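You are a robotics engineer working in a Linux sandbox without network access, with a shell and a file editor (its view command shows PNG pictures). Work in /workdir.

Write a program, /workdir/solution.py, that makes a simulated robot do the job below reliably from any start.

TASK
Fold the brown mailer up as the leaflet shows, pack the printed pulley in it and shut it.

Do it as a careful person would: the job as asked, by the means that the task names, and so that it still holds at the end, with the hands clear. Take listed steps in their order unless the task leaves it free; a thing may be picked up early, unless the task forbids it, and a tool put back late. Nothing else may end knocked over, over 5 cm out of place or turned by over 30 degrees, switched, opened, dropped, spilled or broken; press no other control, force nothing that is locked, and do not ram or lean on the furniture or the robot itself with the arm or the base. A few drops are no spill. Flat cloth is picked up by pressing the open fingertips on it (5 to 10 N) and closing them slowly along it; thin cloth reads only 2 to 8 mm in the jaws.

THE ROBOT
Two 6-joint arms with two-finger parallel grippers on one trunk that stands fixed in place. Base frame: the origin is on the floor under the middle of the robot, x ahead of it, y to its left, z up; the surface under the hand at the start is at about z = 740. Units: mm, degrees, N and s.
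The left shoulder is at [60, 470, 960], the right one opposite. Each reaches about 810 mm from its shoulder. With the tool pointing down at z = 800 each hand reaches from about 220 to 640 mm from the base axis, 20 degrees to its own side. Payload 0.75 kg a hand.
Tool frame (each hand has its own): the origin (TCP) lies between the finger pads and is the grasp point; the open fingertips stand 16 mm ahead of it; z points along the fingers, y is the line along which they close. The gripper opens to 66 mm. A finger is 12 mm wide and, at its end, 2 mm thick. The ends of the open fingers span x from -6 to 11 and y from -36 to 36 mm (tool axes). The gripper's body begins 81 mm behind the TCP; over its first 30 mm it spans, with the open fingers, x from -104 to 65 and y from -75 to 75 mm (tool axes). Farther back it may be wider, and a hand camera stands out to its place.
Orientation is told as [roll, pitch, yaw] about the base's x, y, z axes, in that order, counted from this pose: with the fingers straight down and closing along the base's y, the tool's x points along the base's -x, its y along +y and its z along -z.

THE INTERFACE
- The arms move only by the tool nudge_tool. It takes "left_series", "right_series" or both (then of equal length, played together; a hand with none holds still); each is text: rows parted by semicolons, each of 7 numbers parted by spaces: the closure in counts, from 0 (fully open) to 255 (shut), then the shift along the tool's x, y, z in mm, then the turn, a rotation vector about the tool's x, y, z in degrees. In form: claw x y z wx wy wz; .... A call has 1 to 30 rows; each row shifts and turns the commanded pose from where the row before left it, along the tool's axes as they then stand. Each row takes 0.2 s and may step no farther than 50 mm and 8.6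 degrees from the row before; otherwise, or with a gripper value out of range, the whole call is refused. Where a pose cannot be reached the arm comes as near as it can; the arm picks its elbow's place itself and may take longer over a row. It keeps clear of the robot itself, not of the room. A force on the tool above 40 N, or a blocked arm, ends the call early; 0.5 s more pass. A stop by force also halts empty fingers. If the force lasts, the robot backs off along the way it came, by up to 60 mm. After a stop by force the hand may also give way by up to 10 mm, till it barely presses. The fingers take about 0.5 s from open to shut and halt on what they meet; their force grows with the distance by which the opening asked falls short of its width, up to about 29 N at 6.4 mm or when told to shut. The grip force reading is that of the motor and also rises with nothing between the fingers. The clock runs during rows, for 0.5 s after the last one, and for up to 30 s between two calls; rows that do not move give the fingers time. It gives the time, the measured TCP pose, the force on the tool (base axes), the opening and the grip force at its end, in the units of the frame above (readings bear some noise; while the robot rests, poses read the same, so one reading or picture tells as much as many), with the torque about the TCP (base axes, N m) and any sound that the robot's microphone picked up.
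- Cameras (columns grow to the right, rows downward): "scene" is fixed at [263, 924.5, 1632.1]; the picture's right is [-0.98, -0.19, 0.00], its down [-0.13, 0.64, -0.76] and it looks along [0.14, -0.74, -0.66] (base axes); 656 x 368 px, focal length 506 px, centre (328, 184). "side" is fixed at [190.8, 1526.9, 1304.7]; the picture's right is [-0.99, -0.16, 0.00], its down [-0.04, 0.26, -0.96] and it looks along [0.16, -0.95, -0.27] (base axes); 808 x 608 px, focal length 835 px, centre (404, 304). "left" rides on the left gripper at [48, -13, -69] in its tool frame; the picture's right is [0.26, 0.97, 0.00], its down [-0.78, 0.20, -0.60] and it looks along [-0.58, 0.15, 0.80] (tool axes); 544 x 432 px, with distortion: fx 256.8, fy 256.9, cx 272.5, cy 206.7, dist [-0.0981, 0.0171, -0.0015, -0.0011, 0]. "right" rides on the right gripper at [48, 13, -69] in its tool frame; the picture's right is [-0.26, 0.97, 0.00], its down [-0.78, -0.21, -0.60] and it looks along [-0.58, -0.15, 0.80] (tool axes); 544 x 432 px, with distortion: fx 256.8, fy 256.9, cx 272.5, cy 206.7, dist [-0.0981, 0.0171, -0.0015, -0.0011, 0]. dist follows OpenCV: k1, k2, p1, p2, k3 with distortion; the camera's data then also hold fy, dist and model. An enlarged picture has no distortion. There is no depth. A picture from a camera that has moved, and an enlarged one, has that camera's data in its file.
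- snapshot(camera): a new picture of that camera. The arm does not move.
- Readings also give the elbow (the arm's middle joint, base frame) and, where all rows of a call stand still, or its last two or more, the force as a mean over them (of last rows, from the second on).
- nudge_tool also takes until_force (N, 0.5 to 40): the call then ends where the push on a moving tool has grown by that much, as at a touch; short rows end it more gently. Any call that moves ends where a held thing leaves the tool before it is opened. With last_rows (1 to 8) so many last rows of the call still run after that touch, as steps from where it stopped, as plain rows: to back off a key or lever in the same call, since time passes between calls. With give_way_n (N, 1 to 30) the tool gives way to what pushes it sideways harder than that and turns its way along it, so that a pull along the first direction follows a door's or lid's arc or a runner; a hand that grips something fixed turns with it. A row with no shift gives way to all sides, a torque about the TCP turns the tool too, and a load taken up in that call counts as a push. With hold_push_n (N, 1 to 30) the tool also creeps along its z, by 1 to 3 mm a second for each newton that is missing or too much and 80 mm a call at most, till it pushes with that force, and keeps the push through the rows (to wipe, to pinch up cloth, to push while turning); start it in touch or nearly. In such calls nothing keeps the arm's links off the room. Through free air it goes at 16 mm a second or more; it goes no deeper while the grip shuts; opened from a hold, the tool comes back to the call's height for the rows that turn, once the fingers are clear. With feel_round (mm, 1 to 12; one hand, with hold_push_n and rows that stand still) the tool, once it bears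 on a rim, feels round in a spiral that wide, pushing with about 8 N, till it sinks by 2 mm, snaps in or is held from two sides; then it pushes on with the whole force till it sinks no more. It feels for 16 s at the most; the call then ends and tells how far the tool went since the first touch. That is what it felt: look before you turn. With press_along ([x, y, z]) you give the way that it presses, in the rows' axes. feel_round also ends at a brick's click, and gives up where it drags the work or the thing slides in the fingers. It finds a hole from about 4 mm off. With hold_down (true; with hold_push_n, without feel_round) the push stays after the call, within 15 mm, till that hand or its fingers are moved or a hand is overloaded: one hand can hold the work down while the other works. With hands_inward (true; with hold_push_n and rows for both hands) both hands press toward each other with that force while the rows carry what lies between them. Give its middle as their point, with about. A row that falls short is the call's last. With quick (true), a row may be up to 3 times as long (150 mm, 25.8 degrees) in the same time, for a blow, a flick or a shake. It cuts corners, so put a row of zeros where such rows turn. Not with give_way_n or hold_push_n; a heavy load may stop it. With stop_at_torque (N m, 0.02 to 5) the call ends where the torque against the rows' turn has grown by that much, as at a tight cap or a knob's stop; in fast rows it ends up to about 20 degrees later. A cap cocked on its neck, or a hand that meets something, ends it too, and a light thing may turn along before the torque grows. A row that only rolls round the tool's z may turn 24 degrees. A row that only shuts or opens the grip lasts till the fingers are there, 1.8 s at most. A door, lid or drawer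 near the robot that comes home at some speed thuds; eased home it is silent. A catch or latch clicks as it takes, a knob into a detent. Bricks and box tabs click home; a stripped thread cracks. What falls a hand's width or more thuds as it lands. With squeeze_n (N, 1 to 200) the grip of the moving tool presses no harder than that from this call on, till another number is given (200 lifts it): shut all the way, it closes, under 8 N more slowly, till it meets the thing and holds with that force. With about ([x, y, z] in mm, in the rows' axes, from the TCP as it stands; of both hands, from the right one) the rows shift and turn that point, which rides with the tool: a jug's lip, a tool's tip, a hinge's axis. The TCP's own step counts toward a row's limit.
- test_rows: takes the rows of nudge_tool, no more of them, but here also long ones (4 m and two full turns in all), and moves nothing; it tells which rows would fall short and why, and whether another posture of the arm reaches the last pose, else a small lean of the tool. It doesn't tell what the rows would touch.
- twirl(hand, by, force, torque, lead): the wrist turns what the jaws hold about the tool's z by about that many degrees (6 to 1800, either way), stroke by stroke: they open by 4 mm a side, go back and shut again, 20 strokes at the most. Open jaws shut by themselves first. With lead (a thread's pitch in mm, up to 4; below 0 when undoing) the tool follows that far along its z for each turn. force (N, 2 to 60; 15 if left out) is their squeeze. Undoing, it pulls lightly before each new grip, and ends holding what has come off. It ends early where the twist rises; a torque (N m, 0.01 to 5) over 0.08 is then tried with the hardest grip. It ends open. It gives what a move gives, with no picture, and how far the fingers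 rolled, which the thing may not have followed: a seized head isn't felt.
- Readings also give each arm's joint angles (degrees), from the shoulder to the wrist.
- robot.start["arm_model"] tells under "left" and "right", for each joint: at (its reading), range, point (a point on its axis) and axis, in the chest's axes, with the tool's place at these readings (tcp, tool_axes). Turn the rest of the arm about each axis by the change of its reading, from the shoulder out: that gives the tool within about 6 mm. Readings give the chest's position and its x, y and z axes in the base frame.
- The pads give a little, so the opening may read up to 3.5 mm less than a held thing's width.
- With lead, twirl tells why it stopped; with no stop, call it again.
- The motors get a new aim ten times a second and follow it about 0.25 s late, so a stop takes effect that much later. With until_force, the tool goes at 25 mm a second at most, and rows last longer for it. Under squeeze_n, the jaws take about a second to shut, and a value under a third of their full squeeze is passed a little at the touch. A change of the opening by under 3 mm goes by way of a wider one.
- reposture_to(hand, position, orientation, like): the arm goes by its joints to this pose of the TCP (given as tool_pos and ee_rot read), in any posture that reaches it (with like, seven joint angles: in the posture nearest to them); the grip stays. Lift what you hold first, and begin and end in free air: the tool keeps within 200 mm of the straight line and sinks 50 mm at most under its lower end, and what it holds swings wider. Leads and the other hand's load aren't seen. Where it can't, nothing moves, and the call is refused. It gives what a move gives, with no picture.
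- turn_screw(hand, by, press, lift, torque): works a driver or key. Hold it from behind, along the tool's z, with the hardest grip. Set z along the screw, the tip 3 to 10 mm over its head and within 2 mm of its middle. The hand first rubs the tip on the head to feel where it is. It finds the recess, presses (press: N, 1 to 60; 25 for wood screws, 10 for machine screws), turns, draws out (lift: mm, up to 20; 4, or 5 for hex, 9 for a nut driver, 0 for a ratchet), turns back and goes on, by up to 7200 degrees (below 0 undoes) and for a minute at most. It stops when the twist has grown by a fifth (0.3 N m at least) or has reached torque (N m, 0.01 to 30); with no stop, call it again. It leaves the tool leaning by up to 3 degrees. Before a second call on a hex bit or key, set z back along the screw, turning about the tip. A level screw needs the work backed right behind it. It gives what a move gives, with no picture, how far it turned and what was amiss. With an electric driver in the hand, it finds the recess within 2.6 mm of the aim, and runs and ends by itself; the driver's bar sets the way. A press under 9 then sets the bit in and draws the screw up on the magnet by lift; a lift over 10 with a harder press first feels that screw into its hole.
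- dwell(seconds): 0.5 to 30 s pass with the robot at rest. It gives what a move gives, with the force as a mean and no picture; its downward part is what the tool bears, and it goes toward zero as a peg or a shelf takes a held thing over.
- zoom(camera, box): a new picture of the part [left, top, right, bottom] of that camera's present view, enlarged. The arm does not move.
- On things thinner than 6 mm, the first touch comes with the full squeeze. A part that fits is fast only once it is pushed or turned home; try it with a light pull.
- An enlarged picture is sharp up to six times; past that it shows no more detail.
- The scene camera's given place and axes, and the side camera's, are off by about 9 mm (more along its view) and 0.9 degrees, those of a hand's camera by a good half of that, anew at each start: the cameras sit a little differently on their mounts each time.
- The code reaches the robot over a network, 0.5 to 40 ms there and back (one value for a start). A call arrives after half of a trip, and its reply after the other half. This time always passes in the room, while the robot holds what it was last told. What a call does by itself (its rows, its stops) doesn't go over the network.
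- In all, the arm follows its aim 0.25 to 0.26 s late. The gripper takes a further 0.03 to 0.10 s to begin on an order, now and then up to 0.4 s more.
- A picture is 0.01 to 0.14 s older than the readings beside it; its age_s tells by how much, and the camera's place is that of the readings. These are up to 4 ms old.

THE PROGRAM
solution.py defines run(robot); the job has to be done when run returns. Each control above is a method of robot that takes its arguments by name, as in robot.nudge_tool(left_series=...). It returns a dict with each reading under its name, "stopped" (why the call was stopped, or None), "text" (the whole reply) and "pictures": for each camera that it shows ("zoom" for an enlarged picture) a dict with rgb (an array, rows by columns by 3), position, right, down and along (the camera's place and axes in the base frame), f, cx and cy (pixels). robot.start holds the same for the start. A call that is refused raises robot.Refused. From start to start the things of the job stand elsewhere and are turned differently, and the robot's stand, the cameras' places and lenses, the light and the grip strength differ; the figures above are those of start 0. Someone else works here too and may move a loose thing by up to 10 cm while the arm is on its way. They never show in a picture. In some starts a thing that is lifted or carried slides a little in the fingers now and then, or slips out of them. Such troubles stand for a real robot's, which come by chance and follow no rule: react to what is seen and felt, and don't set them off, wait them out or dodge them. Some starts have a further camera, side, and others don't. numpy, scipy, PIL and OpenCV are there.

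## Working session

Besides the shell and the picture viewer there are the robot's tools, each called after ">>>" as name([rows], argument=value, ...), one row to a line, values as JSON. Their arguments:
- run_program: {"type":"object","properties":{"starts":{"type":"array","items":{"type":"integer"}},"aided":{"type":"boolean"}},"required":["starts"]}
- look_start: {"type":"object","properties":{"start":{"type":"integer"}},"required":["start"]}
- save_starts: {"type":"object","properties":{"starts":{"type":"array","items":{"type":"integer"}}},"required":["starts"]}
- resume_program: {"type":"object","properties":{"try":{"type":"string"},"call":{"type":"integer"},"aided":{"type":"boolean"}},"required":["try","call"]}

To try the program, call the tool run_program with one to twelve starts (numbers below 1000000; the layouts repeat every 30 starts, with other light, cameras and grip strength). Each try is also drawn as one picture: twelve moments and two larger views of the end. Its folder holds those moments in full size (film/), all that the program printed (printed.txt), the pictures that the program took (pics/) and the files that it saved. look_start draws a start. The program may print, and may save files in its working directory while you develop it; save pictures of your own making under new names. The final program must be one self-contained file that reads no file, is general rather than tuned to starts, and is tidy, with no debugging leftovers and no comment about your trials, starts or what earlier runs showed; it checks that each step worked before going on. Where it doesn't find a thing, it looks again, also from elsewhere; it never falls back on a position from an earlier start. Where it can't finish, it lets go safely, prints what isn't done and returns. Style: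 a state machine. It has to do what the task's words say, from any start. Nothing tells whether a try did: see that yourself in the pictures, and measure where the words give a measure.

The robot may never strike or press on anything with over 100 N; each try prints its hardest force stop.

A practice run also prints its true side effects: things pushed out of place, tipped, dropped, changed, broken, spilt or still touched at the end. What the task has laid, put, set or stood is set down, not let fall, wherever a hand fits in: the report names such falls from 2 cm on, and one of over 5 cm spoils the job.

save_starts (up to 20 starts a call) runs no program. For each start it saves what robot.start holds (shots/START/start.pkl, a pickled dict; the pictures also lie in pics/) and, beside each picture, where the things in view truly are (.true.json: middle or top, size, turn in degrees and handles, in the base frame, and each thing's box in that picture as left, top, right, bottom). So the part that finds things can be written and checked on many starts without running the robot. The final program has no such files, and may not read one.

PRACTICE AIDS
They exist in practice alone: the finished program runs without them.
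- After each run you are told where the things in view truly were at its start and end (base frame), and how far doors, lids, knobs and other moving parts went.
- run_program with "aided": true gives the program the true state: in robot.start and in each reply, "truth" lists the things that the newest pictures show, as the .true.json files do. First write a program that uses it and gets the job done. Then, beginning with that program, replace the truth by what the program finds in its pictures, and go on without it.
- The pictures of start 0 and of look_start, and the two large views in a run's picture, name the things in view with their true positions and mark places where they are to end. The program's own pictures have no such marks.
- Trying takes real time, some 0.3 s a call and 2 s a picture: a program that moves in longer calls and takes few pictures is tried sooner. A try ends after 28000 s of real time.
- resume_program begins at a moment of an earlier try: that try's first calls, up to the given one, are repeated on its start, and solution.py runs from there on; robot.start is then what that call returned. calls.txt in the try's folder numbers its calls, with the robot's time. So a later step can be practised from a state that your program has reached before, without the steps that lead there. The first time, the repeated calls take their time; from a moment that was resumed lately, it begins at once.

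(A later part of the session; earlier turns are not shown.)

```bash
cd /workdir/dev; ls; wc -l p*.py; cat p5_job.py
```

```text
D.pkl
a1.py
a2.py
a3.py
a4.py
a5.py
a6.py
adv.py
an.py
c5.py
cache_045_start1.pkl
cache_048_start11.pkl
cache_048_start16.pkl
cache_048_start2.pkl
cache_049_start15.pkl
cache_049_start3.pkl
cache_049_start4.pkl
cache_049_start6.pkl
cache_049_start9.pkl
dbg.py
dry.py
e.py
e1.py
e10.py
e2.py
e3.py
e4.py
e5.py
e6.py
e7.py
e8.py
e9.py
e_full.py
e_rest.py
ed.py
fin.py
final.py
lg.py
lib0.py
lk.py
lt.py
mk.py
mk.sh
multi.py
off.py
old
op.py
op2.py
op3.py
op4.py
p1_arm.py
p2_cal.py
p3_flat.py
p3_see.py
p4_box.py
p5_job.py
p6_run.py
replay.py
rm.py
st.py
t.py
t2.py
t3.py
t4.py
t5.py
v.sh
v1.py
v2.py
vis0.py
wp.py
x.sh
  349 p1_arm.py
  120 p2_cal.py
   65 p3_flat.py
  262 p3_see.py
  144 p4_box.py
  551 p5_job.py
  247 p6_run.py
 1738 total

# ---------------------------------------------------------------- the job

NO_PUSH = np.zeros(3)
HIGH = 232                                      # the fingertips pass over the upright lid
EAR_IN = 68                                     # from this angle on the side wall closes over an ear


def finger_at(point, rot, toward, opening, push=NO_PUSH):
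    """Pose that puts on point the tip of the finger which lies toward that direction."""
    y = rot[:, 1] * np.sign(rot[:, 1] @ toward)
    return Pose(point - y * opening / 2, rot, opening, push)


class Hands:
    """The steps of the job. Each starts with both hands above the mailer, which lies as self.box tells."""

    def __init__(self, body):
        self.body, self.arms, self.box = body, body.arms, None
        self.latched, self.slippery, self.way_left = set(), False, np.inf

    def go(self, hand, way, step=25.0, rest=0, **options):
        self.body.move({hand: way}, step, rest, **options)

    def travel(self, goals, height=HIGH):
        """Brings hands to their poses: up to at least this height over the table, across and down."""
        ways = {}
        for hand, goal in goals.items():
            arm = self.arms[hand]
            level = max(arm.aim[0][2], goal.tip[2], TABLE_Z + height)
            start = Pose(vec(*arm.aim[0][:2], level), arm.aim[1])
            above = Pose(vec(*goal.tip[:2], level), goal.rot, goal.opening)
            ways[hand] = [Pose(push=NO_PUSH), start] + arm.way_round(start, above) + [goal]
            arm.trim = np.zeros(6)
        self.body.move(ways, 30)

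    def press(self, hand, way, step=8.0):
        """Moves one hand against the card while the other, if it holds the card down, pushes back."""
        way, holder = way if isinstance(way, list) else [way], self.arms[OTHER[hand]]
        ways, down = {hand: way}, holder.push[2]
        if down < -5:
            ways[holder.name] = [Pose(push=None if p.push is None else vec(*-0.7 * p.push[:2], down)) for p in way]
        self.body.move(ways, step)
        if down < -5 and holder.pose[0][2] < holder.aim[0][2] - 12:
            raise Trouble("the hand that held the mailer slid off")

    def follow(self, hand, poses, limit=10):
        """Goes from pose to pose against the card, making up for how far the soft arm gives."""
        arm = self.arms[hand]
        for pose in poses:
            felt = arm.felt
            pose.push = felt * min(1, limit / (np.linalg.norm(felt) + 1e-9))
            self.press(hand, pose)
            rep('f%s' % (self.box.axes.T @ arm.felt), hand)

    def hold(self, hand, u, v, lean, x, opening=0, height=75):
        """Presses the card to the table."""
        box, s = self.box, SIDE[hand]
        self.travel({hand: Pose(box.at(u, s * v, 16), box.tool(0, s * lean, (x[0], s * x[1])), opening)}, height)
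        self.go(hand, [Pose(box.at(u, s * v, 5)), Pose(push=-15 * UP)], 4)

    def hold_side(self, hand):
        self.hold(hand, 0, 155, 45, (0, 1), 60)

    def let_go(self):
        """Sets the pulley down if it is held, frees the card and backs both hands off."""
        for hand, arm in self.arms.items():
            if arm.claw == claw_for(0) and arm.opening > 15:
                self.body.lower(hand, TABLE_Z + 12)
            self.go(hand, Pose(opening=min(arm.opening + 20, 66), push=NO_PUSH), rest=3, squeeze_n=200)
            if arm.aim[0][2] < TABLE_Z + HIGH - 10:
                self.go(hand, Pose(arm.aim[0] - 55 * arm.aim[1][:, 2]), 12)
        clear = TABLE_Z + HIGH + 30
        self.body.move({h: Pose(vec(*arm.aim[0][:2], clear), opening=66) for h, arm in self.arms.items()}, 15)

    def move_mailer(self, place):
        """Slides the mailer over the table, by the walls that stand by now."""
        if min(self.box.angles[h + " outer"] for h in HANDS) > 85:
            self.slide_by_sides(place)
        elif self.box.angles["front"] > 70:
            self.slide_by_front(place)
        else:
            self.slide_flat(place)
        self.box = Mailer(place, self.box.angles)

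    def slide_by_sides(self, place):
        def beside(box, s, v, force=0):
            return Pose(box.at(0, s * v, 25), box.tool(0, s * 45, (-1, 0)), 0, -s * force * box.axes[:, 1])

        between = [self.box] + self.box.toward(place)
        self.travel({h: beside(self.box, s, 112) for h, s in SIDE.items()})
        self.body.move({h: [beside(self.box, s, 91)] + [beside(b, s, 91, 3) for b in between]
                        + [beside(between[-1], s, v) for v in (91, 125)] for h, s in SIDE.items()}, 6)

    def slide_by_front(self, place):
        hand, way = "left" if self.box.place[1] + place[1] > -60 else "right", []
        self.take_front(hand)
        for box in self.box.toward(place):
            self.box = box
            way.append(self.on_front(hand))
        self.go(hand, way, 10)
        self.leave_front(hand)

    def slide_flat(self, place):
        """Slides the flat blank by two fingertips: on its face or, if they slip there, in its notches."""
        box, u = self.box, np.clip(350 - self.box.place[0], 0, 150)
        self.slippery ^= box.way_to(place) > 0.4 * self.way_left
        self.way_left = box.way_to(place)
        spots = {h: (u, s * 68, 5, 5, (0, s)) for h, s in SIDE.items()}

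        def on(box, hand, spot, height=0, pull=None):
            *point, force, x = spot
            rot = Mailer(box.place / 3).tool(0, SIDE[hand] * 25, x)
            push = NO_PUSH if pull is None else vec(*np.clip(pull[:2], -4, 4), -force)
            return Pose(box.at(*point) + height * UP, rot, 0, push)

        for hand, s in SIDE.items():
            notch = (112, s * 99, 0, 2, (-1, 0))
            pose = on(box, hand, notch)
            if self.slippery and self.arms[hand].stretch(pose.tip, pose.rot) < REACH + 55:
                spots[hand] = notch
        self.travel({h: on(box, h, spots[h], 12) for h in HANDS}, 40)
        self.body.move({h: [on(box, h, spots[h], 0, pull) for pull in (None, NO_PUSH)] for h in HANDS}, 4)
        creep = (place - box.place) * (0 if self.slippery else vec(0.12, 0.12, 0.4))
        between = box.toward(place + creep)
        for b in between:
            self.body.move({h: on(b, h, spots[h], 0, self.arms[h].felt) for h in HANDS}, 8); rep('drag')
        self.body.move({h: [on(between[-1], h, spots[h], z) for z in (0, 18)] for h in HANDS}, 3)

    def lift_edge(self, hand, panel, u, v, goal, force, height=75):
        """Presses a fingertip on the cut edge of a flat panel and lifts it by friction."""
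        box, s, arm = self.box, SIDE[hand], self.arms[hand]
        rot, out = box.tool(0, s * 20, (-1, 0)), box.axes[:, 1] * s
        length = v - abs(PANELS[panel][1][1])

        def on_edge(angle, force, shift, lead=0):
            b = box.folded({panel: angle})
            push = force * b.frame(panel)[0] @ vec(0, -s, 0.15)
            return finger_at(b.at(u, s * v, MID + lead, panel) + shift, rot, out, 66, push)

        for _ in range(5):
            self.travel({hand: on_edge(0, 0, 12 * out + 10 * UP)}, height)
            self.go(hand, on_edge(0, 0, 5 * out + 4 * UP), 4)
            self.body.settle(hand, 1.0)
            self.go(hand, [on_edge(0, 0, 5 * out - UP), Pose(push=-4 * UP)], 3)
            low = (arm.pose[0] - on_edge(0, 0, 0).tip) * UP
            rep('table %s' % low[2], hand)
            way = [on_edge(0, 0, 5 * out + low), on_edge(0, 3, low), on_edge(0, force, low - out)]
            self.press(hand, [Pose(p.tip, push=p.push - 3 * UP) for p in way], 3)
            shift = arm.pose[0] - on_edge(0, 0, 0).tip
            rep('edge %s' % (box.axes.T @ shift), hand)
            angle, foot = 0, arm.pose[0][2]
            for _ in range(14):
                lag = box.folded({panel: angle}).frame(panel)[0].T @ (arm.aim[0] - arm.pose[0])
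                if angle > goal or np.linalg.norm(lag[:2]) > 10:
                    break
                self.press(hand, on_edge(angle + 6, force, shift, np.clip(lag[2], 0, 12)), 2)
                angle = np.degrees(np.arcsin(np.clip((arm.pose[0][2] - foot) / length, 0, 1)))
                if 12 < angle < 20:
                    self.body.robot.dwell(seconds=3)
            rep('%.0f' % angle, hand)
            self.press(hand, [Pose(push=NO_PUSH), on_edge(angle, 0, 14 * out + 8 * UP)], 8)
            rep('released', hand)
            if angle > goal - 5 or shift @ out < -7:
                return
        raise Trouble("the %s did not come up" % panel)

    def grip(self, hand, what):
        """Shuts the fingers and checks that card is between them."""
        self.go(hand, Pose(opening=0), rest=3)
        rep('grip %g' % self.arms[hand].opening, hand)
        if not 1 < self.arms[hand].opening < 6:
            raise Trouble("the %s is not in the grip" % what)

    def raise_by_ear(self, hand, wall, angle, skew, rest, bend=55):
        """Takes a flat wall by its ear and bends it to this angle, so that it rests a little raised."""
        box, s, e = self.box, SIDE[hand], PANELS[wall][2][0]
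        ear, start = hand + " " + wall + " ear", box.angles[wall]

        def on_ear(angle, v, opening):
            b = box.folded({ear: bend, wall: angle})
            across = tool_axes([-e * sind(skew), -s * cosd(skew), 0], x=[-1, 0, 0])
            return Pose(b.at(e * 76, s * v, MID, ear), b.frame(ear)[0] @ across, opening)

        self.hold(OTHER[hand], e * 30, 10, 40, (-1, 0))
        if box.at(e * 76, s * 136, 0, ear)[2] < TABLE_Z + 13:
            self.lift_edge(hand, ear, e * 76, 136, 40, 7)
        rot, out = on_ear(0, 110, 40).rot, box.axes[:, 1] * s
        beside, *under = (finger_at(box.at(e * 76, s * v, z), rot, out, 44) for v, z in ((146, 22), (146, 8), (130, 7)))
        self.travel({hand: beside}, 22)
        self.go(hand, under + [on_ear(start, 110, 44)], 8)
        self.grip(hand, ear)
        self.go(hand, [on_ear(a, 110, 0) for a in np.linspace(start, angle, 12)[1:]])
        rep('raised', hand)
        self.go(hand, [on_ear(a, 110, 0) for a in np.linspace(angle, rest + 2, 6)[1:]])
        self.go(hand, Pose(opening=40), rest=3)
        flat = box.folded({wall: rest, ear: 0})
        self.go(hand, [on_ear(rest + 2, 155, 40), Pose(flat.at(e * 72, s * 115, 60, ear), rot, 0)], rest=2)
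        self.go(hand, [Pose(flat.at(e * 72, s * 122, z, ear)) for z in (25, 12, 0, 0, 12, 50)], 12)
        self.box = box.folded({wall: rest - 3, ear: 10}); rep('flat', hand)

    def raise_front(self, hand):
        self.raise_by_ear(hand, "front", 56, 15, 22)

    def fold_front(self, hand):
        """Pushes the raised front wall far past upright and holds it there, as it springs back."""
        box, s = self.box, SIDE[hand]
        self.hold(OTHER[hand], 28, 20, 42, (-1, 0))

        def behind(angle, gap=0):
            b, steep = box.folded({"front": angle}), box.folded({"front": max(angle, 85)})
            overlap = np.interp(angle, [20, 60], [11, 15])
            point = b.at(-107, s * 45, -1, "front") + steep.frame("front")[0] @ vec(overlap, 0, -gap)
            opening = np.interp(angle, [60, 120], [66, 36])
            return finger_at(point, box.tool(-3, s * 10, (0, -s)), -box.axes[:, 0], opening)

        start = box.angles["front"]
        self.travel({hand: behind(start, 8)})
        self.follow(hand, [behind(a) for a in (start, 35, 50, 65, 80, 100, 120, 135, 145, 146) if a >= start])
        self.body.robot.dwell(seconds=30)
        self.press(hand, [behind(a) for a in (140, 120, 100, 85)] + [Pose(behind(85).tip + 35 * UP)], 12)
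        self.box = box.folded({"front": 85}); rep('front')

    def fold_back(self, hand, raiser):
        """Swings the back wall and lid up by a wing, far past upright, and holds them there."""
        box, s, wing = self.box, SIDE[hand], hand + " wing"

        def on_wing(angle, v=95, opening=0):
            b = box.folded({"back": angle, "lid": np.interp(angle, [12, 35, 100, 160], [0, 6, 4, -9]),
                            wing: np.interp(angle, [12, 40, 105, 146], [32, 8, 5, -14])})
            skew = np.interp(angle, [15, 38], [4, 22])
            across = tool_axes([-sind(skew), -s * cosd(skew), 0], x=[1, 0, 0])
            return Pose(b.at(186, s * v, MID, wing), b.frame(wing)[0] @ across, opening)

        def under(angle, v, below, opening=40):
            b = box.folded({"back": angle, "lid": np.interp(angle, [12, 35], [0, 6])})
            swing = turn([0, 0, s * np.interp(angle, [20, 45], [35, 0])])
            return finger_at(b.at(186, s * v, -below, wing), swing @ on_wing(angle).rot, -UP, opening)

        start = box.angles["back"]
        if start < 25:
            self.raise_by_ear(raiser, "back", 46, 27, 16)
            self.travel({h: Pose(box.at(-55, k * 165, 150), box.tool(0, k * 15, (-0.4, k * 0.9)))
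                         for h, k in SIDE.items()}, 0)
        self.travel({hand: under(12, 140, 18) if start < 45 else on_wing(start, 140, 50)})
        self.hold(OTHER[hand], -24, 50, 15, (1, 0))
        if start < 45:
            self.go(hand, [under(12, 103, 18), under(20, 100, 12), under(30, 97, 6), under(38, 95, 2), under(45, 95, 2)]
                    + [under(45, 95, -2, opening) for opening in (30, 20, 10, 4)], 10)
        else:
            self.go(hand, on_wing(start, opening=50), 10)
        self.grip(hand, wing)
        self.go(hand, [on_wing(a) for a in np.linspace(max(start, 47), 85, 9)]); rep(85, hand)
        self.go(hand, [on_wing(a) for a in range(80, 39, -5)])
        self.hold_side(OTHER[hand]); rep('held', hand)
        self.go(hand, [on_wing(a) for a in range(45, 141, 5)]); rep(140, hand)
        self.follow(hand, [on_wing(a) for a in (150, 160, 160)], 8)
        self.body.robot.dwell(seconds=30)
        self.press(hand, [Pose(push=NO_PUSH)] + [on_wing(a) for a in range(155, 84, -5)], 25)
        self.go(hand, Pose(opening=60), rest=3)
        self.go(hand, on_wing(85, 150, 60))
        self.box = box.folded({"back": 82}); rep('back')

    def fold_ears(self, hand):
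        self.hold_side(OTHER[hand])
        for wall in ("back", "front"):
            if self.box.angles["%s %s ear" % (hand, wall)] <= EAR_IN:
                self.fold_ear(hand, wall)

    def fold_ear(self, hand, wall):
        """Pushes an ear of this upright wall inward, far enough for it to stay."""
< truncated lines 352-353 >
...ar"

        def behind(angle, gap=6):
            return Pose(box.folded({ear: angle}).at(e * 70, s * 124, -gap, ear), box.tool(0, s * 53, (-1, 0)), 0)

        self.travel({hand: Pose(box.at(e * 80, s * 155, 22), behind(0).rot, 0)}, 70)
        self.go(hand, behind(0, 25))
        self.follow(hand, [behind(a) for a in (15, 40, 65, 90, 110, 130, 145, 145)], 5)
        self.body.robot.dwell(seconds=3)
        self.press(hand, [Pose(push=NO_PUSH)] + [behind(a, 10) for a in (125, 100, 75, 50)])
        self.go(hand, Pose(box.at(e * 25, s * 160, 40)))
        self.box = box.folded({ear: 80}); rep(ear)

    def right_walls(self, hand):
        """Pushes the front and back walls upright again."""
        box, s = self.box, SIDE[hand]
        rot = box.tool(0, s * 53, (-1, 0))

        def front(angle, v=76):
            return Pose(box.folded({"front": angle}).at(-92, s * v, -8, "front"), rot, 0)

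        def back(angle, v=104):
            return Pose(box.folded({"back": angle}).at(160, s * v, -8, "lid"), rot, 0)

        self.hold_side(OTHER[hand])
        self.travel({hand: front(62, 160)}, 40)
        self.go(hand, front(62), 15)
        self.follow(hand, [front(a) for a in (82, 92)], 3)
        self.press(hand, [Pose(push=NO_PUSH), front(70), front(70, 165)], 15)
        self.go(hand, [back(95, 165), back(62, 165), back(62)])
        self.go(hand, back(97), 8); rep('pushed', hand)
        self.go(hand, [back(72), back(72, 165)], 10); rep('righted', hand)
        self.box = box.folded({"front": 85, "back": 88})

    def on_front(self, hand, z=32, tilt=0, opening=0, force=0):
        """The grip on the front wall; with a tilt it lifts the front and the far side off the table."""
        box, s = self.box, SIDE[hand]
        rot = box.tool(tilt / 2, s * (23 + tilt / 2), (0, -s))
        return Pose(box.at(tilt / 2 - 54, s * 47, z + 108 * sind(tilt)), rot, opening, -force * UP)

    def take_front(self, hand):
        """Holds the mailer by its front wall."""
        self.travel({hand: self.on_front(hand, 66, opening=34)}, 85)
        self.go(hand, self.on_front(hand, opening=34), 12)
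        self.body.settle(hand, 1.0)
        self.grip(hand, "front wall")

    def leave_front(self, hand):
        self.go(hand, [self.on_front(hand), self.on_front(hand, opening=30)], rest=3)
        self.go(hand, [self.on_front(hand, 85, opening=30), Pose(self.box.at(-40, SIDE[hand] * 190, 85))])

    def fold_side(self, hand):
        """Gets under a side wall while the other hand tilts the mailer, and rolls it over the ears."""
        box, s, other = self.box, SIDE[hand], OTHER[hand]
        outer, top, inner = (hand + " " + n for n in ("outer", "top", "inner"))
        out = box.axes[:, 1] * s

        def under(rise):
            twist, lean, slope, overlap, gap = (np.interp(rise, [20, 88], ends)
                                                for ends in ((90, 0), (45, 26), (56, 88), (20, 28), (5, 2)))
            edge = box.folded({outer: rise}).at(-12, s * 200, 0, outer)
            tip = edge + box.folded({outer: slope}).frame(outer)[0] @ vec(0, -s * overlap, -gap)
            return Pose(tip, box.tool(np.interp(lean, [26, 45], [0, 6]), s * lean, (cosd(twist), s * sind(twist))), 0)

        def behind(rise, gap=3):
            point = box.folded({outer: rise}).at(-15, s * 126, 0, outer)
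            return finger_at(point + gap * out, box.tool(0, s * 26, (1, 0)), out, 66)

        def pushing(over, bend, r, lean, backing):
            point = box.folded({outer: 90, top: over, inner: bend}).at(-15, s * (148 + r), -1, inner)
            rot = box.tool(np.interp(lean, [0, 25], [-3, 0]), s * lean, (1, 0))
            return finger_at(point, rot, -out, np.clip((box.at(0, s * backing, 0) - point) @ out / cosd(lean), 0, 66))

        self.take_front(other)
        if box.angles[top] + box.angles[inner] < 50 or box.angles[outer] < 25:
            self.travel({hand: Pose(box.at(-12, s * 222, 10), under(0).rot, 0)})
            self.go(other, self.on_front(other, tilt=13), 8); rep('tilted')
            self.go(hand, [Pose(box.at(-12, s * v, 7)) for v in (210, 190)], 10)
            raising = [under(a) for a in (18, 30, 45, 60, 75, 90)]
            rolling = [(15, 10, 25, 26, 0), (35, 10, 26, 26, 120), (60, 10, 27, 26, 116), (88, 12, 29, 24, 106)]
        else:
            self.travel({hand: behind(box.angles[outer], 25)})
            raising = [behind(a) for a in np.linspace(box.angles[outer], 92, 4)]
            rolling = [(88, 12, 29, 20, 92)]
        rolling += [(96, 28, 32, 14, 94), (96, 45, 42, 4, 93)]
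        self.go(other, [self.on_front(other), self.on_front(other, force=11)], 8); rep('down')
        self.follow(hand, raising, 6)
        self.follow(hand, [pushing(*p) for p in rolling], 8)
        self.body.clicks = 0
        pinched = self.pinch_side(hand)
        self.leave_front(other)
        if not pinched:
            raise Trouble("the %s side wall did not roll in" % hand)
        self.box = box.folded({outer: 90, top: 90, inner: 90})
        self.press_home(hand)
        if self.body.clicks >= 2:
            self.latched.add(hand)

    def pinch_side(self, hand):
        """Pinches the rolled wall together and draws its tabs down into their slots."""
        box, s, arm = self.box, SIDE[hand], self.arms[hand]
        for lean in range(3, 19):
            u, upright = 0.8 * lean - 17, box.tool(-lean, 0, (1, 0))
            if arm.stretch(box.at(u, s * 85, 6), upright) < REACH:
                break
        self.press(hand, Pose(box.at(u, s * 73, 7), upright, 40, -2 * UP)); rep('low', hand)
        for _ in range(7):
            self.go(hand, Pose(box.at(u, s * 84, 5), upright, 14, NO_PUSH), 3, rest=2, squeeze_n=24); fine('half', hand)
            if arm.opening > 20:
                break
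            self.go(hand, Pose(box.at(u, s * 85, 16)), 3)
            self.go(hand, Pose(opening=0), rest=4); fine('pinched', hand)
            if arm.opening < 5:
                break
            self.go(hand, Pose(), rest=3, squeeze_n=8)
            self.go(hand, [Pose(box.at(u, s * 85, 6), push=-14 * UP), Pose(), Pose(), Pose(push=NO_PUSH)], 1.5); fine('dragged', hand)
            if self.body.clicks >= 2:
                break
        pinched = 5 <= arm.opening <= 20
        self.go(hand, Pose(opening=36 if pinched else 66), rest=3, squeeze_n=200); fine('open', hand)
        self.go(hand, [Pose(box.at(-15, s * 85, 80)), Pose(), Pose(box.at(-20, s * 110, 85))], 15)
        fine('side', hand)
        return pinched

    def press_home(self, hand):
        """Presses the top of a rolled wall level."""
        box, s = self.box, SIDE[hand]
        self.travel({hand: Pose(box.at(-45, s * 110, 85), box.tool(-12, 0, (0, -s)), 0)}, 0)
        for v in (84, 82):
            self.go(hand, Pose(box.at(-12, s * v, 63)), 15)
            self.body.settle(hand, 1.0)
            self.go(hand, [Pose(box.at(-12, s * v, 57)), Pose(push=-16 * UP)], 3, rest=2); fine('home', hand)
            self.go(hand, [Pose(push=NO_PUSH), Pose(box.at(-12, s * v, 70))], 12)
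        self.go(hand, Pose(box.at(-45, s * 110, 85)), 12); fine('rim', hand)

    def fold_wing(self, hand):
        """Bends a wing of the upright lid inward while the other hand holds the far side wall."""
        box, s, wing, other = self.box, SIDE[hand], hand + " wing", OTHER[hand]

        def on_side(z, opening, force=0):
            return Pose(box.at(-27, -s * 85, z), box.tool(-15, 0, (1, 0)), opening, -force * UP)

        def on_wing(angle, u=180, opening=0):
            b = box.folded({wing: angle, "lid": box.angles["lid"] + np.interp(angle, [100, 150], [0, 4])})
            across = tool_axes([-cosd(18), -s * sind(18), 0], x=[0, s, 0])
            return Pose(b.at(u, s * 110, MID, wing), b.frame(wing)[0] @ across, opening)

        start = box.angles[wing]
        self.travel({other: on_side(70, 40)}, 85)
        self.go(other, on_side(36, 40), 12)
        self.body.settle(other, 1.0)
        self.go(other, [on_side(36, 0), on_side(36, 0, 11)], rest=2)
        self.travel({hand: on_wing(start, 212, 40)}, 165)
        self.go(hand, on_wing(start, opening=40), 12)
        self.body.settle(hand, 1.0)
        self.grip(hand, wing)
        self.go(hand, [on_wing(a) for a in np.linspace(start, 165, 25)]); rep('peak', hand)
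        self.body.robot.dwell(seconds=10)
        self.go(hand, [on_wing(a) for a in range(155, 94, -10)])
        self.go(hand, Pose(opening=24), rest=3)
        self.go(hand, [on_wing(95, 215, 24), Pose(box.at(-20, s * 150, 165))])
        self.go(other, [on_side(36, 0), on_side(36, 30), on_side(75, 30)], 15)
        self.box = box.folded({wing: 92}); rep(wing)

    def before_pulley(self, hand, pulley, distance):
        """The pose, this far short of its grasp, from which the hand takes the pulley most easily."""
        arm, laid = self.arms[hand], self.box.tool(-33, 0, (-1, 0))

        def ease(rot):
            q, miss = arm.solve(pulley, rot, np.r_[arm.aim_q[:3], 0, 60, 0])
            u, v, _ = self.box.local(pulley - 110 * rot[:, 2])
            from_lid = np.hypot(u - 54, max(abs(v) - 80, 0))
            return min(q[4], 35) - abs(q[3]) / 20 - miss - max(arm.stretch(pulley, rot), 560) + min(from_lid, 105)

        rot = max((turn([0, 0, yaw]) @ laid for yaw in range(-90, 91, 15)), key=ease)
        return Pose(pulley + rot @ vec(distance / 5, 0, 9 - distance) + 22 * UP, rot, 66)

    def pack(self, hand, pulley):
        """Takes the pulley, carries it low over the table and sets it down on the mailer's floor."""
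        box, s, arm = self.box, SIDE[hand], self.arms[hand]
        laid = box.tool(-33, 0, (-1, 0))
        grasp = laid @ vec(0, 0, 9) + 22 * UP
        on_pulley = pulley + arm.aim[1] @ vec(0, 0, 9) + 22 * UP
        self.go(hand, Pose(on_pulley - 20 * arm.aim[1][:, 2]), 12)
        self.go(hand, Pose(on_pulley), 8)
        self.body.settle(hand)
        self.go(hand, Pose(opening=0), rest=3); rep('pulley %g' % arm.opening, hand)
        if arm.opening < 15:
            raise Trouble("the pulley is not in the grip")
        u, v, _ = box.local(pulley)
        self.travel({hand: Pose(box.at(u, s * max(s * v, 215), 19) + on_pulley - pulley, arm.aim[1])}, 0)
        self.travel({hand: Pose(box.at(-28, s * 190, 19) + grasp, laid)}, 0)
        over_wall = ((-28, 150, 19), (-28, 140, 66), (-28, 0, 66), (-8, 0, 58), (5, 0, 25))
        self.go(hand, [Pose(box.at(u, s * v, z) + grasp) for u, v, z in over_wall]); rep('over %g' % arm.opening, hand)
        self.go(hand, [Pose(box.at(5, 0, 4) + grasp), Pose(push=-2 * UP)], 5)
        if arm.opening < 15:
            raise Trouble("the pulley slipped out of the grip")
        self.go(hand, Pose(opening=64, push=NO_PUSH), rest=3)
        self.go(hand, [Pose(box.at(-5, 0, 50)), Pose(box.at(-32, 0, 90))], 15); rep('packed', hand)

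    def hold_rim(self, hand):
        """Presses the mailer to the table by the top of a side wall."""
        box, s = self.box, SIDE[hand]
        self.travel({hand: Pose(box.at(5, s * 120, 80), box.tool(0, s * 48, (-1, 0)), 0)})
        self.go(hand, Pose(box.at(5, s * 84.5, 66)))
        self.body.settle(hand)
        self.go(hand, [Pose(box.at(5, s * 84.5, 56)), Pose(push=-15 * UP)], 3); rep('rim', hand)

    def leave_rim(self, hand):
        box, s = self.box, SIDE[hand]
        self.go(hand, [Pose(push=NO_PUSH), Pose(box.at(5, s * 88, 70)), Pose(box.at(5, s * 130, 90))], 12)

    def fold_flap(self, hand):
        """Bends the tuck flap of the upright lid forward."""
        box, s = self.box, SIDE[hand]

        def on_flap(angle, v=60, opening=0, play=0):
            b = box.folded({"flap": angle, "lid": box.angles["lid"] + min(angle / 6, 6)})
            rot = b.folded({"flap": angle + play}).frame("flap")[0]
            across = tool_axes([-sind(6), -s * cosd(6), 0], x=[1, 0, 0])
            return Pose(b.at(236, s * v, MID, "flap"), rot @ across, opening)

        start = box.angles["flap"]
        self.hold_rim(OTHER[hand])
        self.travel({hand: on_flap(start, 130, 40)})
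        self.go(hand, on_flap(start, opening=40), 12)
        self.body.settle(hand, 1.0)
        self.grip(hand, "flap")
        self.go(hand, [on_flap(a, play=4) for a in np.linspace(start, 91, 16)]); rep('peak', hand)
        self.body.robot.dwell(seconds=5)
        self.go(hand, [on_flap(a) for a in (80, 65, 52)])
        self.go(hand, Pose(opening=24), rest=3)
        self.go(hand, on_flap(52, 125, 24))
        self.leave_rim(OTHER[hand])
        self.box = box.folded({"flap": 51}); rep('flap')

    def tuck_in(self, hand):
        """Swings the lid down with its flap bent in behind the front wall, and presses it shut."""
        box, s, arm = self.box.folded({"back": 88}), SIDE[hand], self.arms[hand]
        ahead, span = box.axes[:, 0], 47

        def leaning(slope):
            """The open hand stands askew, so that its fingertips are only the span apart across the creases."""
            aside = np.interp(slope, [-10, 20], [12, 24])
            return box.tool(slope - 0.7 * aside, s * aside, (-0.6, s * 0.8))

        def astride(lid, flap, gap=0):
            """One finger on the flap and the other on the lid."""
            slope = 92 - lid - np.degrees(np.arcsin(32 * sind(flap) / span))
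            u = np.interp(lid, [58, 70], [245, 240])
            point = box.folded({"lid": lid, "flap": flap}).at(u, -s * 38, -gap, "flap")
            return finger_at(point - 3 * ahead, leaning(np.clip(slope, -14, 20)), -ahead, 66)

        def on_lid(lid, u, gap=0):
            point = box.folded({"lid": lid}).at(u, 0, -gap, "lid")
            return finger_at(point, leaning(np.interp(lid, [73, 87], [-14, -6])), ahead, 66)

        lid, flap = self.box.angles["lid"] + self.box.angles["back"] - 88, self.box.angles["flap"]
        tucking = ((0, 0), (12, 78), (14, 93), (17, 103), (22, 108), (28, 110),
                   (35, 111), (42, 112), (49, 112), (55, 112), (58, 112))
        way = [on_lid(lid, 186, 15)]
        if lid < 66 or flap < 80:
            way = [astride(lid, flap, 10)] + [astride(max(a, min(lid + 5, 56)), max(b, flap + 5)) for a, b in tucking]
            way += [astride(64, 110), astride(70, 104), on_lid(73, 176)]
        way += [on_lid(a, 186) for a in (77, 82, 87, 90, 92, 93)]
        self.hold_rim(OTHER[hand])
        self.travel({hand: way[0]})
        self.body.settle(hand, 1.0)
        for pose in way[1:]:
            self.follow(hand, [pose])
            jammed = np.linalg.norm(arm.aim[0] - arm.pose[0]) > 14
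            if jammed:
                break
        if not jammed and arm.pose[0][2] < on_lid(87, 186).tip[2]:
            self.body.robot.dwell(seconds=10)
            self.latched.add("lid")
        self.press(hand, [Pose(arm.pose[0] + rise * UP, push=NO_PUSH) for rise in (15, 120)], 10); rep('shut')
        self.leave_rim(OTHER[hand])
        self.box = box.folded({"lid": 25, "flap": 70} if jammed else {"lid": 90, "flap": 90})
```

```bash
cd /workdir/dev; cat p6_run.py; cat p4_box.py
```

```text
# ---------------------------------------------------------------- the state machine

# Hand poses for learning the arms' errors: ahead, aside and above the blank (mm); lean, pitch, yaw.
CALIBRATION_POSES = ((0, 110, 180, 15, 0, 0), (60, 100, 110, 35, 15, 50), (-20, 110, 80, 10, -10, 90),
                     (0, 70, 60, 45, 0, 70), (60, 100, 50, 25, 15, 0), (-10, 120, 60, 15, 10, -50),
                     (40, 100, 70, 20, 0, 170))
TRIES_PER_STEP, TROUBLES_IN_ALL = 6, 25


class Job(Hands):
    """Each state is a method that returns the next one; run goes from state to state."""

    def __init__(self, robot):
        super().__init__(Body(robot))
        self.robot = robot
        self.fixed = [camera for camera in ("scene", "side") if camera in robot.start["pictures"]]
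        self.places = self.pulley = self.step = None
        self.views, self.groups, self.doubts = [], [], []
        self.tries, self.done = Counter(), set()

    def run(self, state):
        troubles = 0
        while state:
            try:
                state = state()
            except (Trouble, ValueError, self.robot.Refused) as trouble:
                print("Trouble:", trouble)
                troubles += 1
                state = None if state == self.give_up else self.recover if troubles < TROUBLES_IN_ALL else self.give_up

    # ---- seeing

    def snap(self, camera):
        """A new view; that of a hand camera has the place where the camera really is."""
        view = View(self.robot.snapshot(camera=camera)["pictures"][camera])
        if camera in HANDS:
            arm = self.arms[camera]
            if arm.mount_share < 0.85 and self.box is None:
                nominal = arm.read_rot.T @ (view.pos - arm.read_tcp), arm.read_rot.T @ view.rot
                mount, share = fit_mount(nominal, view, arm.opening); note('mount', share)
                if share >= arm.mount_share:
                    arm.mount, arm.mount_share = mount, share
            view.hand, view.q = camera, arm.q.copy()
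            view.pos, view.rot = arm.camera_pose(arm.q)
        keep(self, camera, view)
        return view

    def calibration_poses(self):
        middle = vec(np.clip(self.box.place[0], 330, 380), np.clip(self.box.place[1], -70, 40), TABLE_Z)
        return [{h: Pose(middle + vec(u, s * v, z),
                         turn([-s * lean, 0, 0]) @ turn([0, -pitch, 0]) @ turn([0, 0, -s * yaw]) @ TOOL_DOWN, 66)
                 for h, s in SIDE.items()} for u, v, z, lean, pitch, yaw in CALIBRATION_POSES]

    def look_poses(self, u=0, v=0):
        box = Mailer(min(self.places, key=lambda place: abs(place[1] - self.box.place[1])))
        return {h: Pose(box.at(u - 55, v + s * 165, HIGH), box.tool(-2, s * 15, (-0.4, s * 0.9)), 66)
                for h, s in SIDE.items()}

    def calibrate(self, poses):
        """Learns the errors of the arms' readings from how the hand cameras see the flat blank."""
        place, sightings = self.box.place.copy(), []
        groups, known = self.groups + [(place, sightings)], {h: self.arms[h].errors for h in HANDS}
        for goals in poses:
            self.travel(goals, 0)
            for view in map(self.snap, HANDS):
                self.views.append(view)
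                match = match_outline(view, place) if self.groups or len(sightings) > 3 else None
                match = match or match_outline(view, find_blank(view, place[2] + np.arange(-12, 13, 3))[0])
                if match:
                    sightings.append((view, match))
            misfit = fit_arm_errors(self.arms, groups) if sightings else np.inf; note('cal', place.round(1).tolist(), round(misfit, 2))
            if misfit > 1.3:
                break
        if misfit > 1.3 or len(sightings) < 1.4 * len(poses):
            for hand in HANDS:
                self.arms[hand].learn(known[hand])
            raise Trouble("the views of the mailer do not agree")
        self.box = Mailer(place)

    def search_pulley(self):
        """Looks for the pulley with the fixed cameras, then with the hands from several places."""
        for x, y in ((0, 0), (430, 270), (330, 300), (440, 130), (280, 150)):
            if x:
                self.travel(self.overview_poses(x, 0, y))
            for camera in HANDS if x else self.fixed:
                seen = find_pulley(self.snap(camera))
                if seen is not None:
                    return seen
        raise Trouble("the pulley is not to be seen")

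    @staticmethod
    def overview_poses(x, y, apart):
        return {h: Pose(vec(x, y + s * apart, TABLE_Z + 260), turn([-s * 12, 0, 0]) @ TOOL_DOWN, 66)
                for h, s in SIDE.items()}

    # ---- steps that need the cameras or leave no mark on the mailer

    def learn_work_place(self):
        self.calibrate([self.calibration_poses()[3], self.look_poses()])
        self.done.add("learnt")

    def straighten_walls(self, hand):
        self.right_walls(hand)
        self.done.add("straight")

    def fetch_pulley(self):
        """Closes in on the pulley, looking again on the way, and packs it."""
        pulley, self.pulley = self.pulley, None
        if pulley is None:
            pulley = self.search_pulley()
        hand = "left" if self.box.local(pulley)[1] > -30 else "right"
        for distance in (120, 50, 50, 50):
            self.travel({hand: self.before_pulley(hand, pulley, distance)}, 0)
            seen = find_pulley(self.snap(hand)); note('pulley', seen)
            if seen is None:
                break
            moved, pulley = np.linalg.norm(seen - pulley), seen
            if distance == 50 and moved < 6:
                return self.pack(hand, pulley)
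        raise Trouble("the pulley is not where it was")

    def is_rolled(self, hand):
        """Whether this side wall is seen to stand rolled in; if its tabs did not click, after a second try."""
        outer, top, inner = (self.box.angles[hand + part] for part in (" outer", " top", " inner"))
        if hand in self.latched:
            return outer > 80 and top + inner > 140
        return outer > 85 and top + inner > 165 and self.tries["roll the %s side" % hand] > 1

    def locked_creases(self):
        """The creases that the rolled side walls keep at right angles."""
        return [h + part for h in filter(self.is_rolled, HANDS)
                for part in (" front ear", " back ear", " outer", " top", " inner")]

    def steps_left(self):
        """The steps that are not done yet, in order: name, the creases they fold, method, arguments."""
        a, done = self.box.angles, self.done
        closer = closer_hand(self.places[0])
        rolled = {h: self.is_rolled(h) for h in HANDS}
        winged = {h: a[h + " wing"] > 84 or self.tries["shut the lid"] > 0 and a["lid"] > 15 for h in HANDS}
        work = self.places[1] if winged[closer] else self.places[0]
        lead, off = leading_hand(work), self.box.way_to(work)
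        leeway = 9 + 2 * self.tries["move the mailer within reach"] if a["front"] < 8 else 36
        pressed = "lid" in self.latched or self.tries["shut the lid"] > 1
        shut = a["lid"] + a["back"] > 173 and a["flap"] > 75 and pressed
        steps = [
            (off < leeway or shut, "move the mailer within reach", [], self.move_mailer, work),
            ("learnt" in done, "look the mailer over", [], self.learn_work_place),
            (a["front"] > 13, "raise the front wall", ["front", lead + " front ear"], self.raise_front, lead),
            (a["front"] > 70, "fold the front wall", ["front"], self.fold_front, lead),
            (a["back"] > 70, "fold the back wall", ["back", "lid", "floor", lead + " back ear"],
             self.fold_back, closer, lead)]
        for h in HANDS[::-1]:
            ears = [h + " back ear", h + " front ear"]
            steps += [(min(map(a.get, ears)) > EAR_IN or rolled[h], "fold the %s ears" % h, ears, self.fold_ears, h)]
        steps += [("straight" in done or any(rolled.values()), "straighten the walls", [], self.straighten_walls, lead)]
        steps += [(rolled[h], "roll the %s side" % h, [h + " outer", h + " top", h + " inner"],
                   self.fold_side, h) for h in HANDS]
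        steps += [(winged[h], "fold the %s wing" % h, [h + " wing"], self.fold_wing, h)
                  for h in (closer, OTHER[closer])]
        steps += [("packed" in done, "pack the pulley", [], self.fetch_pulley),
                  (a["flap"] > 40, "fold the flap", ["flap"], self.fold_flap, lead),
                  (shut, "shut the lid", ["lid", "flap"], self.tuck_in, lead)]
        return [step for finished, *step in steps if not finished]

    # ---- states

    def begin(self):
        """Brings both hands high over the table."""
        for hand in HANDS:
            self.body.reposture(hand, vec(330, SIDE[hand] * 230, 980), TOOL_DOWN)
        return self.look if self.places else self.survey

    def survey(self):
        """Finds the flat blank."""
        for x, y in ((330, -20), (400, -120), (400, 80)):
            self.travel(self.overview_poses(x, y, 130))
            self.views = [self.snap(camera) for camera in self.fixed + list(HANDS)]
            place, score = max((find_blank(view, range(-180, 180, 6)) for view in self.views), key=lambda f: f[1])
            if score > 0.55:
                self.box = Mailer(place)
                return self.plan
        raise Trouble("the flat mailer is not to be seen")

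    def plan(self):
        """Learns the arms' errors and picks the place on the table to work at."""
        self.calibrate(self.calibration_poses())
        close = [view for view in self.views if view.hand]
        for view in close:
            view.pos, view.rot = self.arms[view.hand].camera_pose(view.q)
        self.pulley = next((p for p in map(find_pulley, close + self.views) if p is not None), None)
        if self.pulley is None:
            self.pulley = self.search_pulley()
        room = room_on_table(close, self.box.place); dump('room', room)
        first = first_work_place(room, self.pulley)
        self.places = [first, last_work_place(room, first)]; note('work', self.places, self.pulley)
        return self.choose

    def choose(self):
        """Picks the first step that is not done, or ends the job."""
        left = self.steps_left()
        if not left:
            print("The mailer is folded and shut, with the pulley in it.")
            return None
        name, self.doubts, *self.step = left[0]
        self.tries[name] += 1; note('STEP', name)
        return self.act if self.tries[name] <= TRIES_PER_STEP else self.give_up

    def act(self):
        method, *arguments = self.step
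        method(*arguments)
        return self.look

    def look(self):
        """Sees where the mailer lies now, how it is folded and whether the pulley is in it."""
        views = []
        for u, v in ((0, 0), (-25, 50), (-25, -50)):
            self.travel(self.look_poses(u, v))
            views = views[-2:] + [self.snap(hand) for hand in HANDS]
            box, share = find_mailer(views, self.box, self.doubts, self.locked_creases()); looked(self, box, share)
            as_expected = all(abs(box.angles[name] - self.box.angles[name]) < 20 for name in self.doubts)
            if share > 0.8 and (as_expected or len(views) > 2):
                break
        else:
            raise Trouble("the mailer is not to be seen")
        self.box = box
        self.box = box.folded({"floor": 0, **dict.fromkeys(self.locked_creases(), 90)})
        if box.angles["lid"] < 25:
            places = [box.local(p) for p in map(find_pulley, views) if p is not None]
            packed = any(abs(u) < 40 and abs(v) < 70 for u, v, _ in places)
            self.done = self.done | {"packed"} if packed else self.done - {"packed"}
        cp()
        return self.choose

    def recover(self):
        self.let_go()
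        return self.begin

    def give_up(self):
        print("Not done:", ", ".join(step[0] for step in self.steps_left()) if self.places else "all of the job")
        self.let_go()


def run(robot):
    job = Job(robot)
    job.run(job.begin)

# ---------------------------------------------------------------- the mailer

# The blank's own frame: origin under the middle of its floor, u toward the lid, v to the left.
MID = 1.5                                       # half the card's thickness; the creases lie there


def mirrored(half):
    return half + [(u, -v) for u, v in half[::-1] if v]


def blank_panels():
    """For each panel: its parent, a point of its crease, the way it runs from there, its outline."""
    panels = {
        "floor": ("table", (54.2, 0), (-1, 0), mirrored([(-54, 88.4), (54.2, 88.4)])),
        "front": ("floor", (-54, 0), (-1, 0),
                  mirrored([(-97, 0), (-98, 4.5), (-101, 8.3), (-107, 10.3), (-107, 85), (-54, 85)])),
        "back": ("floor", (54.2, 0), (1, 0), mirrored([(54.2, 85), (107.1, 85)])),
        "lid": ("back", (107.1, 0), (1, 0), mirrored([(107.1, 77.3), (211.6, 77.3)])),
        "flap": ("lid", (211.6, 0), (1, 0),
                 mirrored([(211.6, 72.5), (238, 72.3), (247, 70), (254, 64.5), (258, 58), (259, 50)]))}
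    ear = [(105, 85), (103.5, 112), (90.5, 136), (62, 136), (58.3, 132), (56.5, 85)]
    for hand, s in SIDE.items():
        for name, parent, crease, outline in (
                ("front ear", "front", 85, [(-u, v) for u, v in ear]),
                ("back ear", "back", 85, ear[::-1]),
                ("outer", "floor", 88.4, [(-55.5, 88.4), (-55.5, 141.3), (55.5, 141.3), (55.5, 88.4)]),
                ("top", hand + " outer", 141.3, [(-51, 141.3), (-50.5, 148), (50.5, 148), (51, 141.3)]),
                ("inner", hand + " top", 148, [(-50.5, 148), (-48.5, 200), (48.5, 200), (50.5, 148)]),
                ("wing", "lid", 77.3,
                 [(110, 77.3), (114.8, 91), (123, 101), (134, 110), (155, 121.5), (191, 121.5), (205, 77.3)])):
            panels[hand + " " + name] = (parent, (0, s * crease), (0, s), [(u, s * v) for u, v in outline][::s])
    return panels


PANELS = blank_panels()
NAMES = list(PANELS)
CORNERS = [np.array([(u, v, MID) for u, v in PANELS[name][3]]) for name in NAMES]
MAP_CORNER = vec(-120, -215)


def panel_map():
    """The number of the panel on each square millimetre of the flat blank, or -1."""
    numbers = np.full((390, 430), -1, np.int16)
    for number, name in enumerate(NAMES):
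        corners = (np.array(PANELS[name][3]) - MAP_CORNER)[:, ::-1]
        cv2.fillPoly(numbers, [np.round(corners * 8).astype(np.int32)], number, shift=3)
    return numbers


PANEL_MAP = panel_map()


def panel_at(points):
    cells = np.clip(points[..., :2] - MAP_CORNER + 0.5, 0, vec(*PANEL_MAP.shape) - 1).astype(int)
    return PANEL_MAP[cells[..., 0], cells[..., 1]]


def panel_edges():
    """Points along the panels' edges: panel number, place on the flat blank, the way out of the panel."""
    rows = []
    for number, corners in enumerate(CORNERS):
        sense = np.sign(cross(corners, np.roll(corners, -1, 0))[:, 2].sum())
        for a, b in zip(corners, np.roll(corners, -1, 0)):
            count = int(np.linalg.norm(b - a) / 4.5)
            for point in a + (b - a) * (np.arange(count)[:, None] + 0.5) / max(count, 1):
                on_tab = abs(point[1]) > 199 and 15 < abs(point[0]) < 42
                if not on_tab:
                    rows.append((number, point, sense * cross(unit(b - a), UP)))
    return [np.array(column) for column in zip(*rows)]


EDGE_PANEL, EDGE_POINT, EDGE_OUT = panel_edges()


class Mailer:
    """Where the mailer lies (x, y, yaw) and how far each crease is folded."""

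    def __init__(self, place, angles=None):
        self.place = np.array(place, float)
        self.angles = dict(angles or {name: 0.0 for name in PANELS})
        self.axes = turn([0, 0, place[2]])
        self.frames = {"table": (self.axes, vec(place[0], place[1], TABLE_Z))}

    def folded(self, angles):
        return Mailer(self.place, {**self.angles, **angles})

    def way_to(self, place):
        """How far the mailer lies off this place, by what that means for the arms' reach."""
        return np.linalg.norm((self.place - place) * vec(1, 0.7, 3))

    def toward(self, place):
        """The mailer at five places on its way to this one."""
        return [Mailer(between, self.angles) for between in np.linspace(self.place, place, 6)[1:]]

    def frame(self, name):
        """The turn and shift that take this panel from the flat blank to where it is now."""
        if name not in self.frames:
            parent, crease, way, _ = PANELS[name]
            rot, shift = self.frame(parent)
            fold, pivot = turn(self.angles[name] * vec(way[1], -way[0], 0)), vec(*crease, MID)
            self.frames[name] = rot @ fold, shift + rot @ (pivot - fold @ pivot)
        return self.frames[name]

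    def at(self, u, v, z, panel="floor"):
        """Where the point is now that lies at u, v, z while the blank is flat and rides on this panel."""
        rot, shift = self.frame(panel)
        return rot @ vec(u, v, z) + shift

    def local(self, point):
        return (point - self.at(0, 0, 0)) @ self.axes

    def tool(self, lean_u, lean_v, x):
        """Tool axes with the wrist leaning toward u and v by these degrees and x near that way."""
        return self.axes @ tool_axes(-vec(*np.tan(np.radians([lean_u, lean_v])), 1), x=[*x, 0])

    def all_frames(self):
        return [np.array(column) for column in zip(*map(self.frame, NAMES))]

    def first_hit(self, eye, points):
        """Where the rays from eye through points first meet a panel (1 is at the point), and which."""
        rots, shifts = self.all_frames()
        start, rays = ((eye - shifts)[:, None] @ rots), (points - eye) @ rots
        share = (MID - start[..., 2]) / (rays[..., 2] + 1e-9)
        met = (panel_at(start + rays * share[..., None]) == np.arange(len(NAMES))[:, None]) & (share > 0)
        share = np.where(met, share, np.inf)
        return share.min(0), share.argmin(0)

    def edges_from(self, eye):
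        """The edge points in sight: panel, flat place, place, tangent, and whether they are on the outline."""
        rots, shifts = (a[EDGE_PANEL] for a in self.all_frames())
        middles, outs = turned(rots, EDGE_POINT) + shifts, turned(rots, EDGE_OUT)
        tangents = cross(rots[:, :, 2], outs)
        beside = cross(tangents, middles - eye)
        sense = np.sign((beside * outs).sum(1, keepdims=True))
        beside *= sense / (np.linalg.norm(beside, axis=1, keepdims=True) + 1e-9)
        face = MID * np.sign((beside * rots[:, :, 2]).sum(1, keepdims=True))
        points = middles + face * rots[:, :, 2]
        seen = (1 - self.first_hit(eye, points)[0]) * np.linalg.norm(points - eye, axis=1) < 2
        (near, _), (far, behind) = (self.first_hit(eye, points + gap * beside) for gap in (1.5, 5))
        level = np.abs((self.all_frames()[0][behind, :, 2] * rots[:, :, 2]).sum(1)) > 0.98
        seen &= ~(level & (np.abs(far - 1) < 0.04))
        outline = np.isinf(np.minimum(near, far))
        return [a[seen] for a in (EDGE_PANEL, EDGE_POINT + face * UP, points, tangents * sense, outline)]
```

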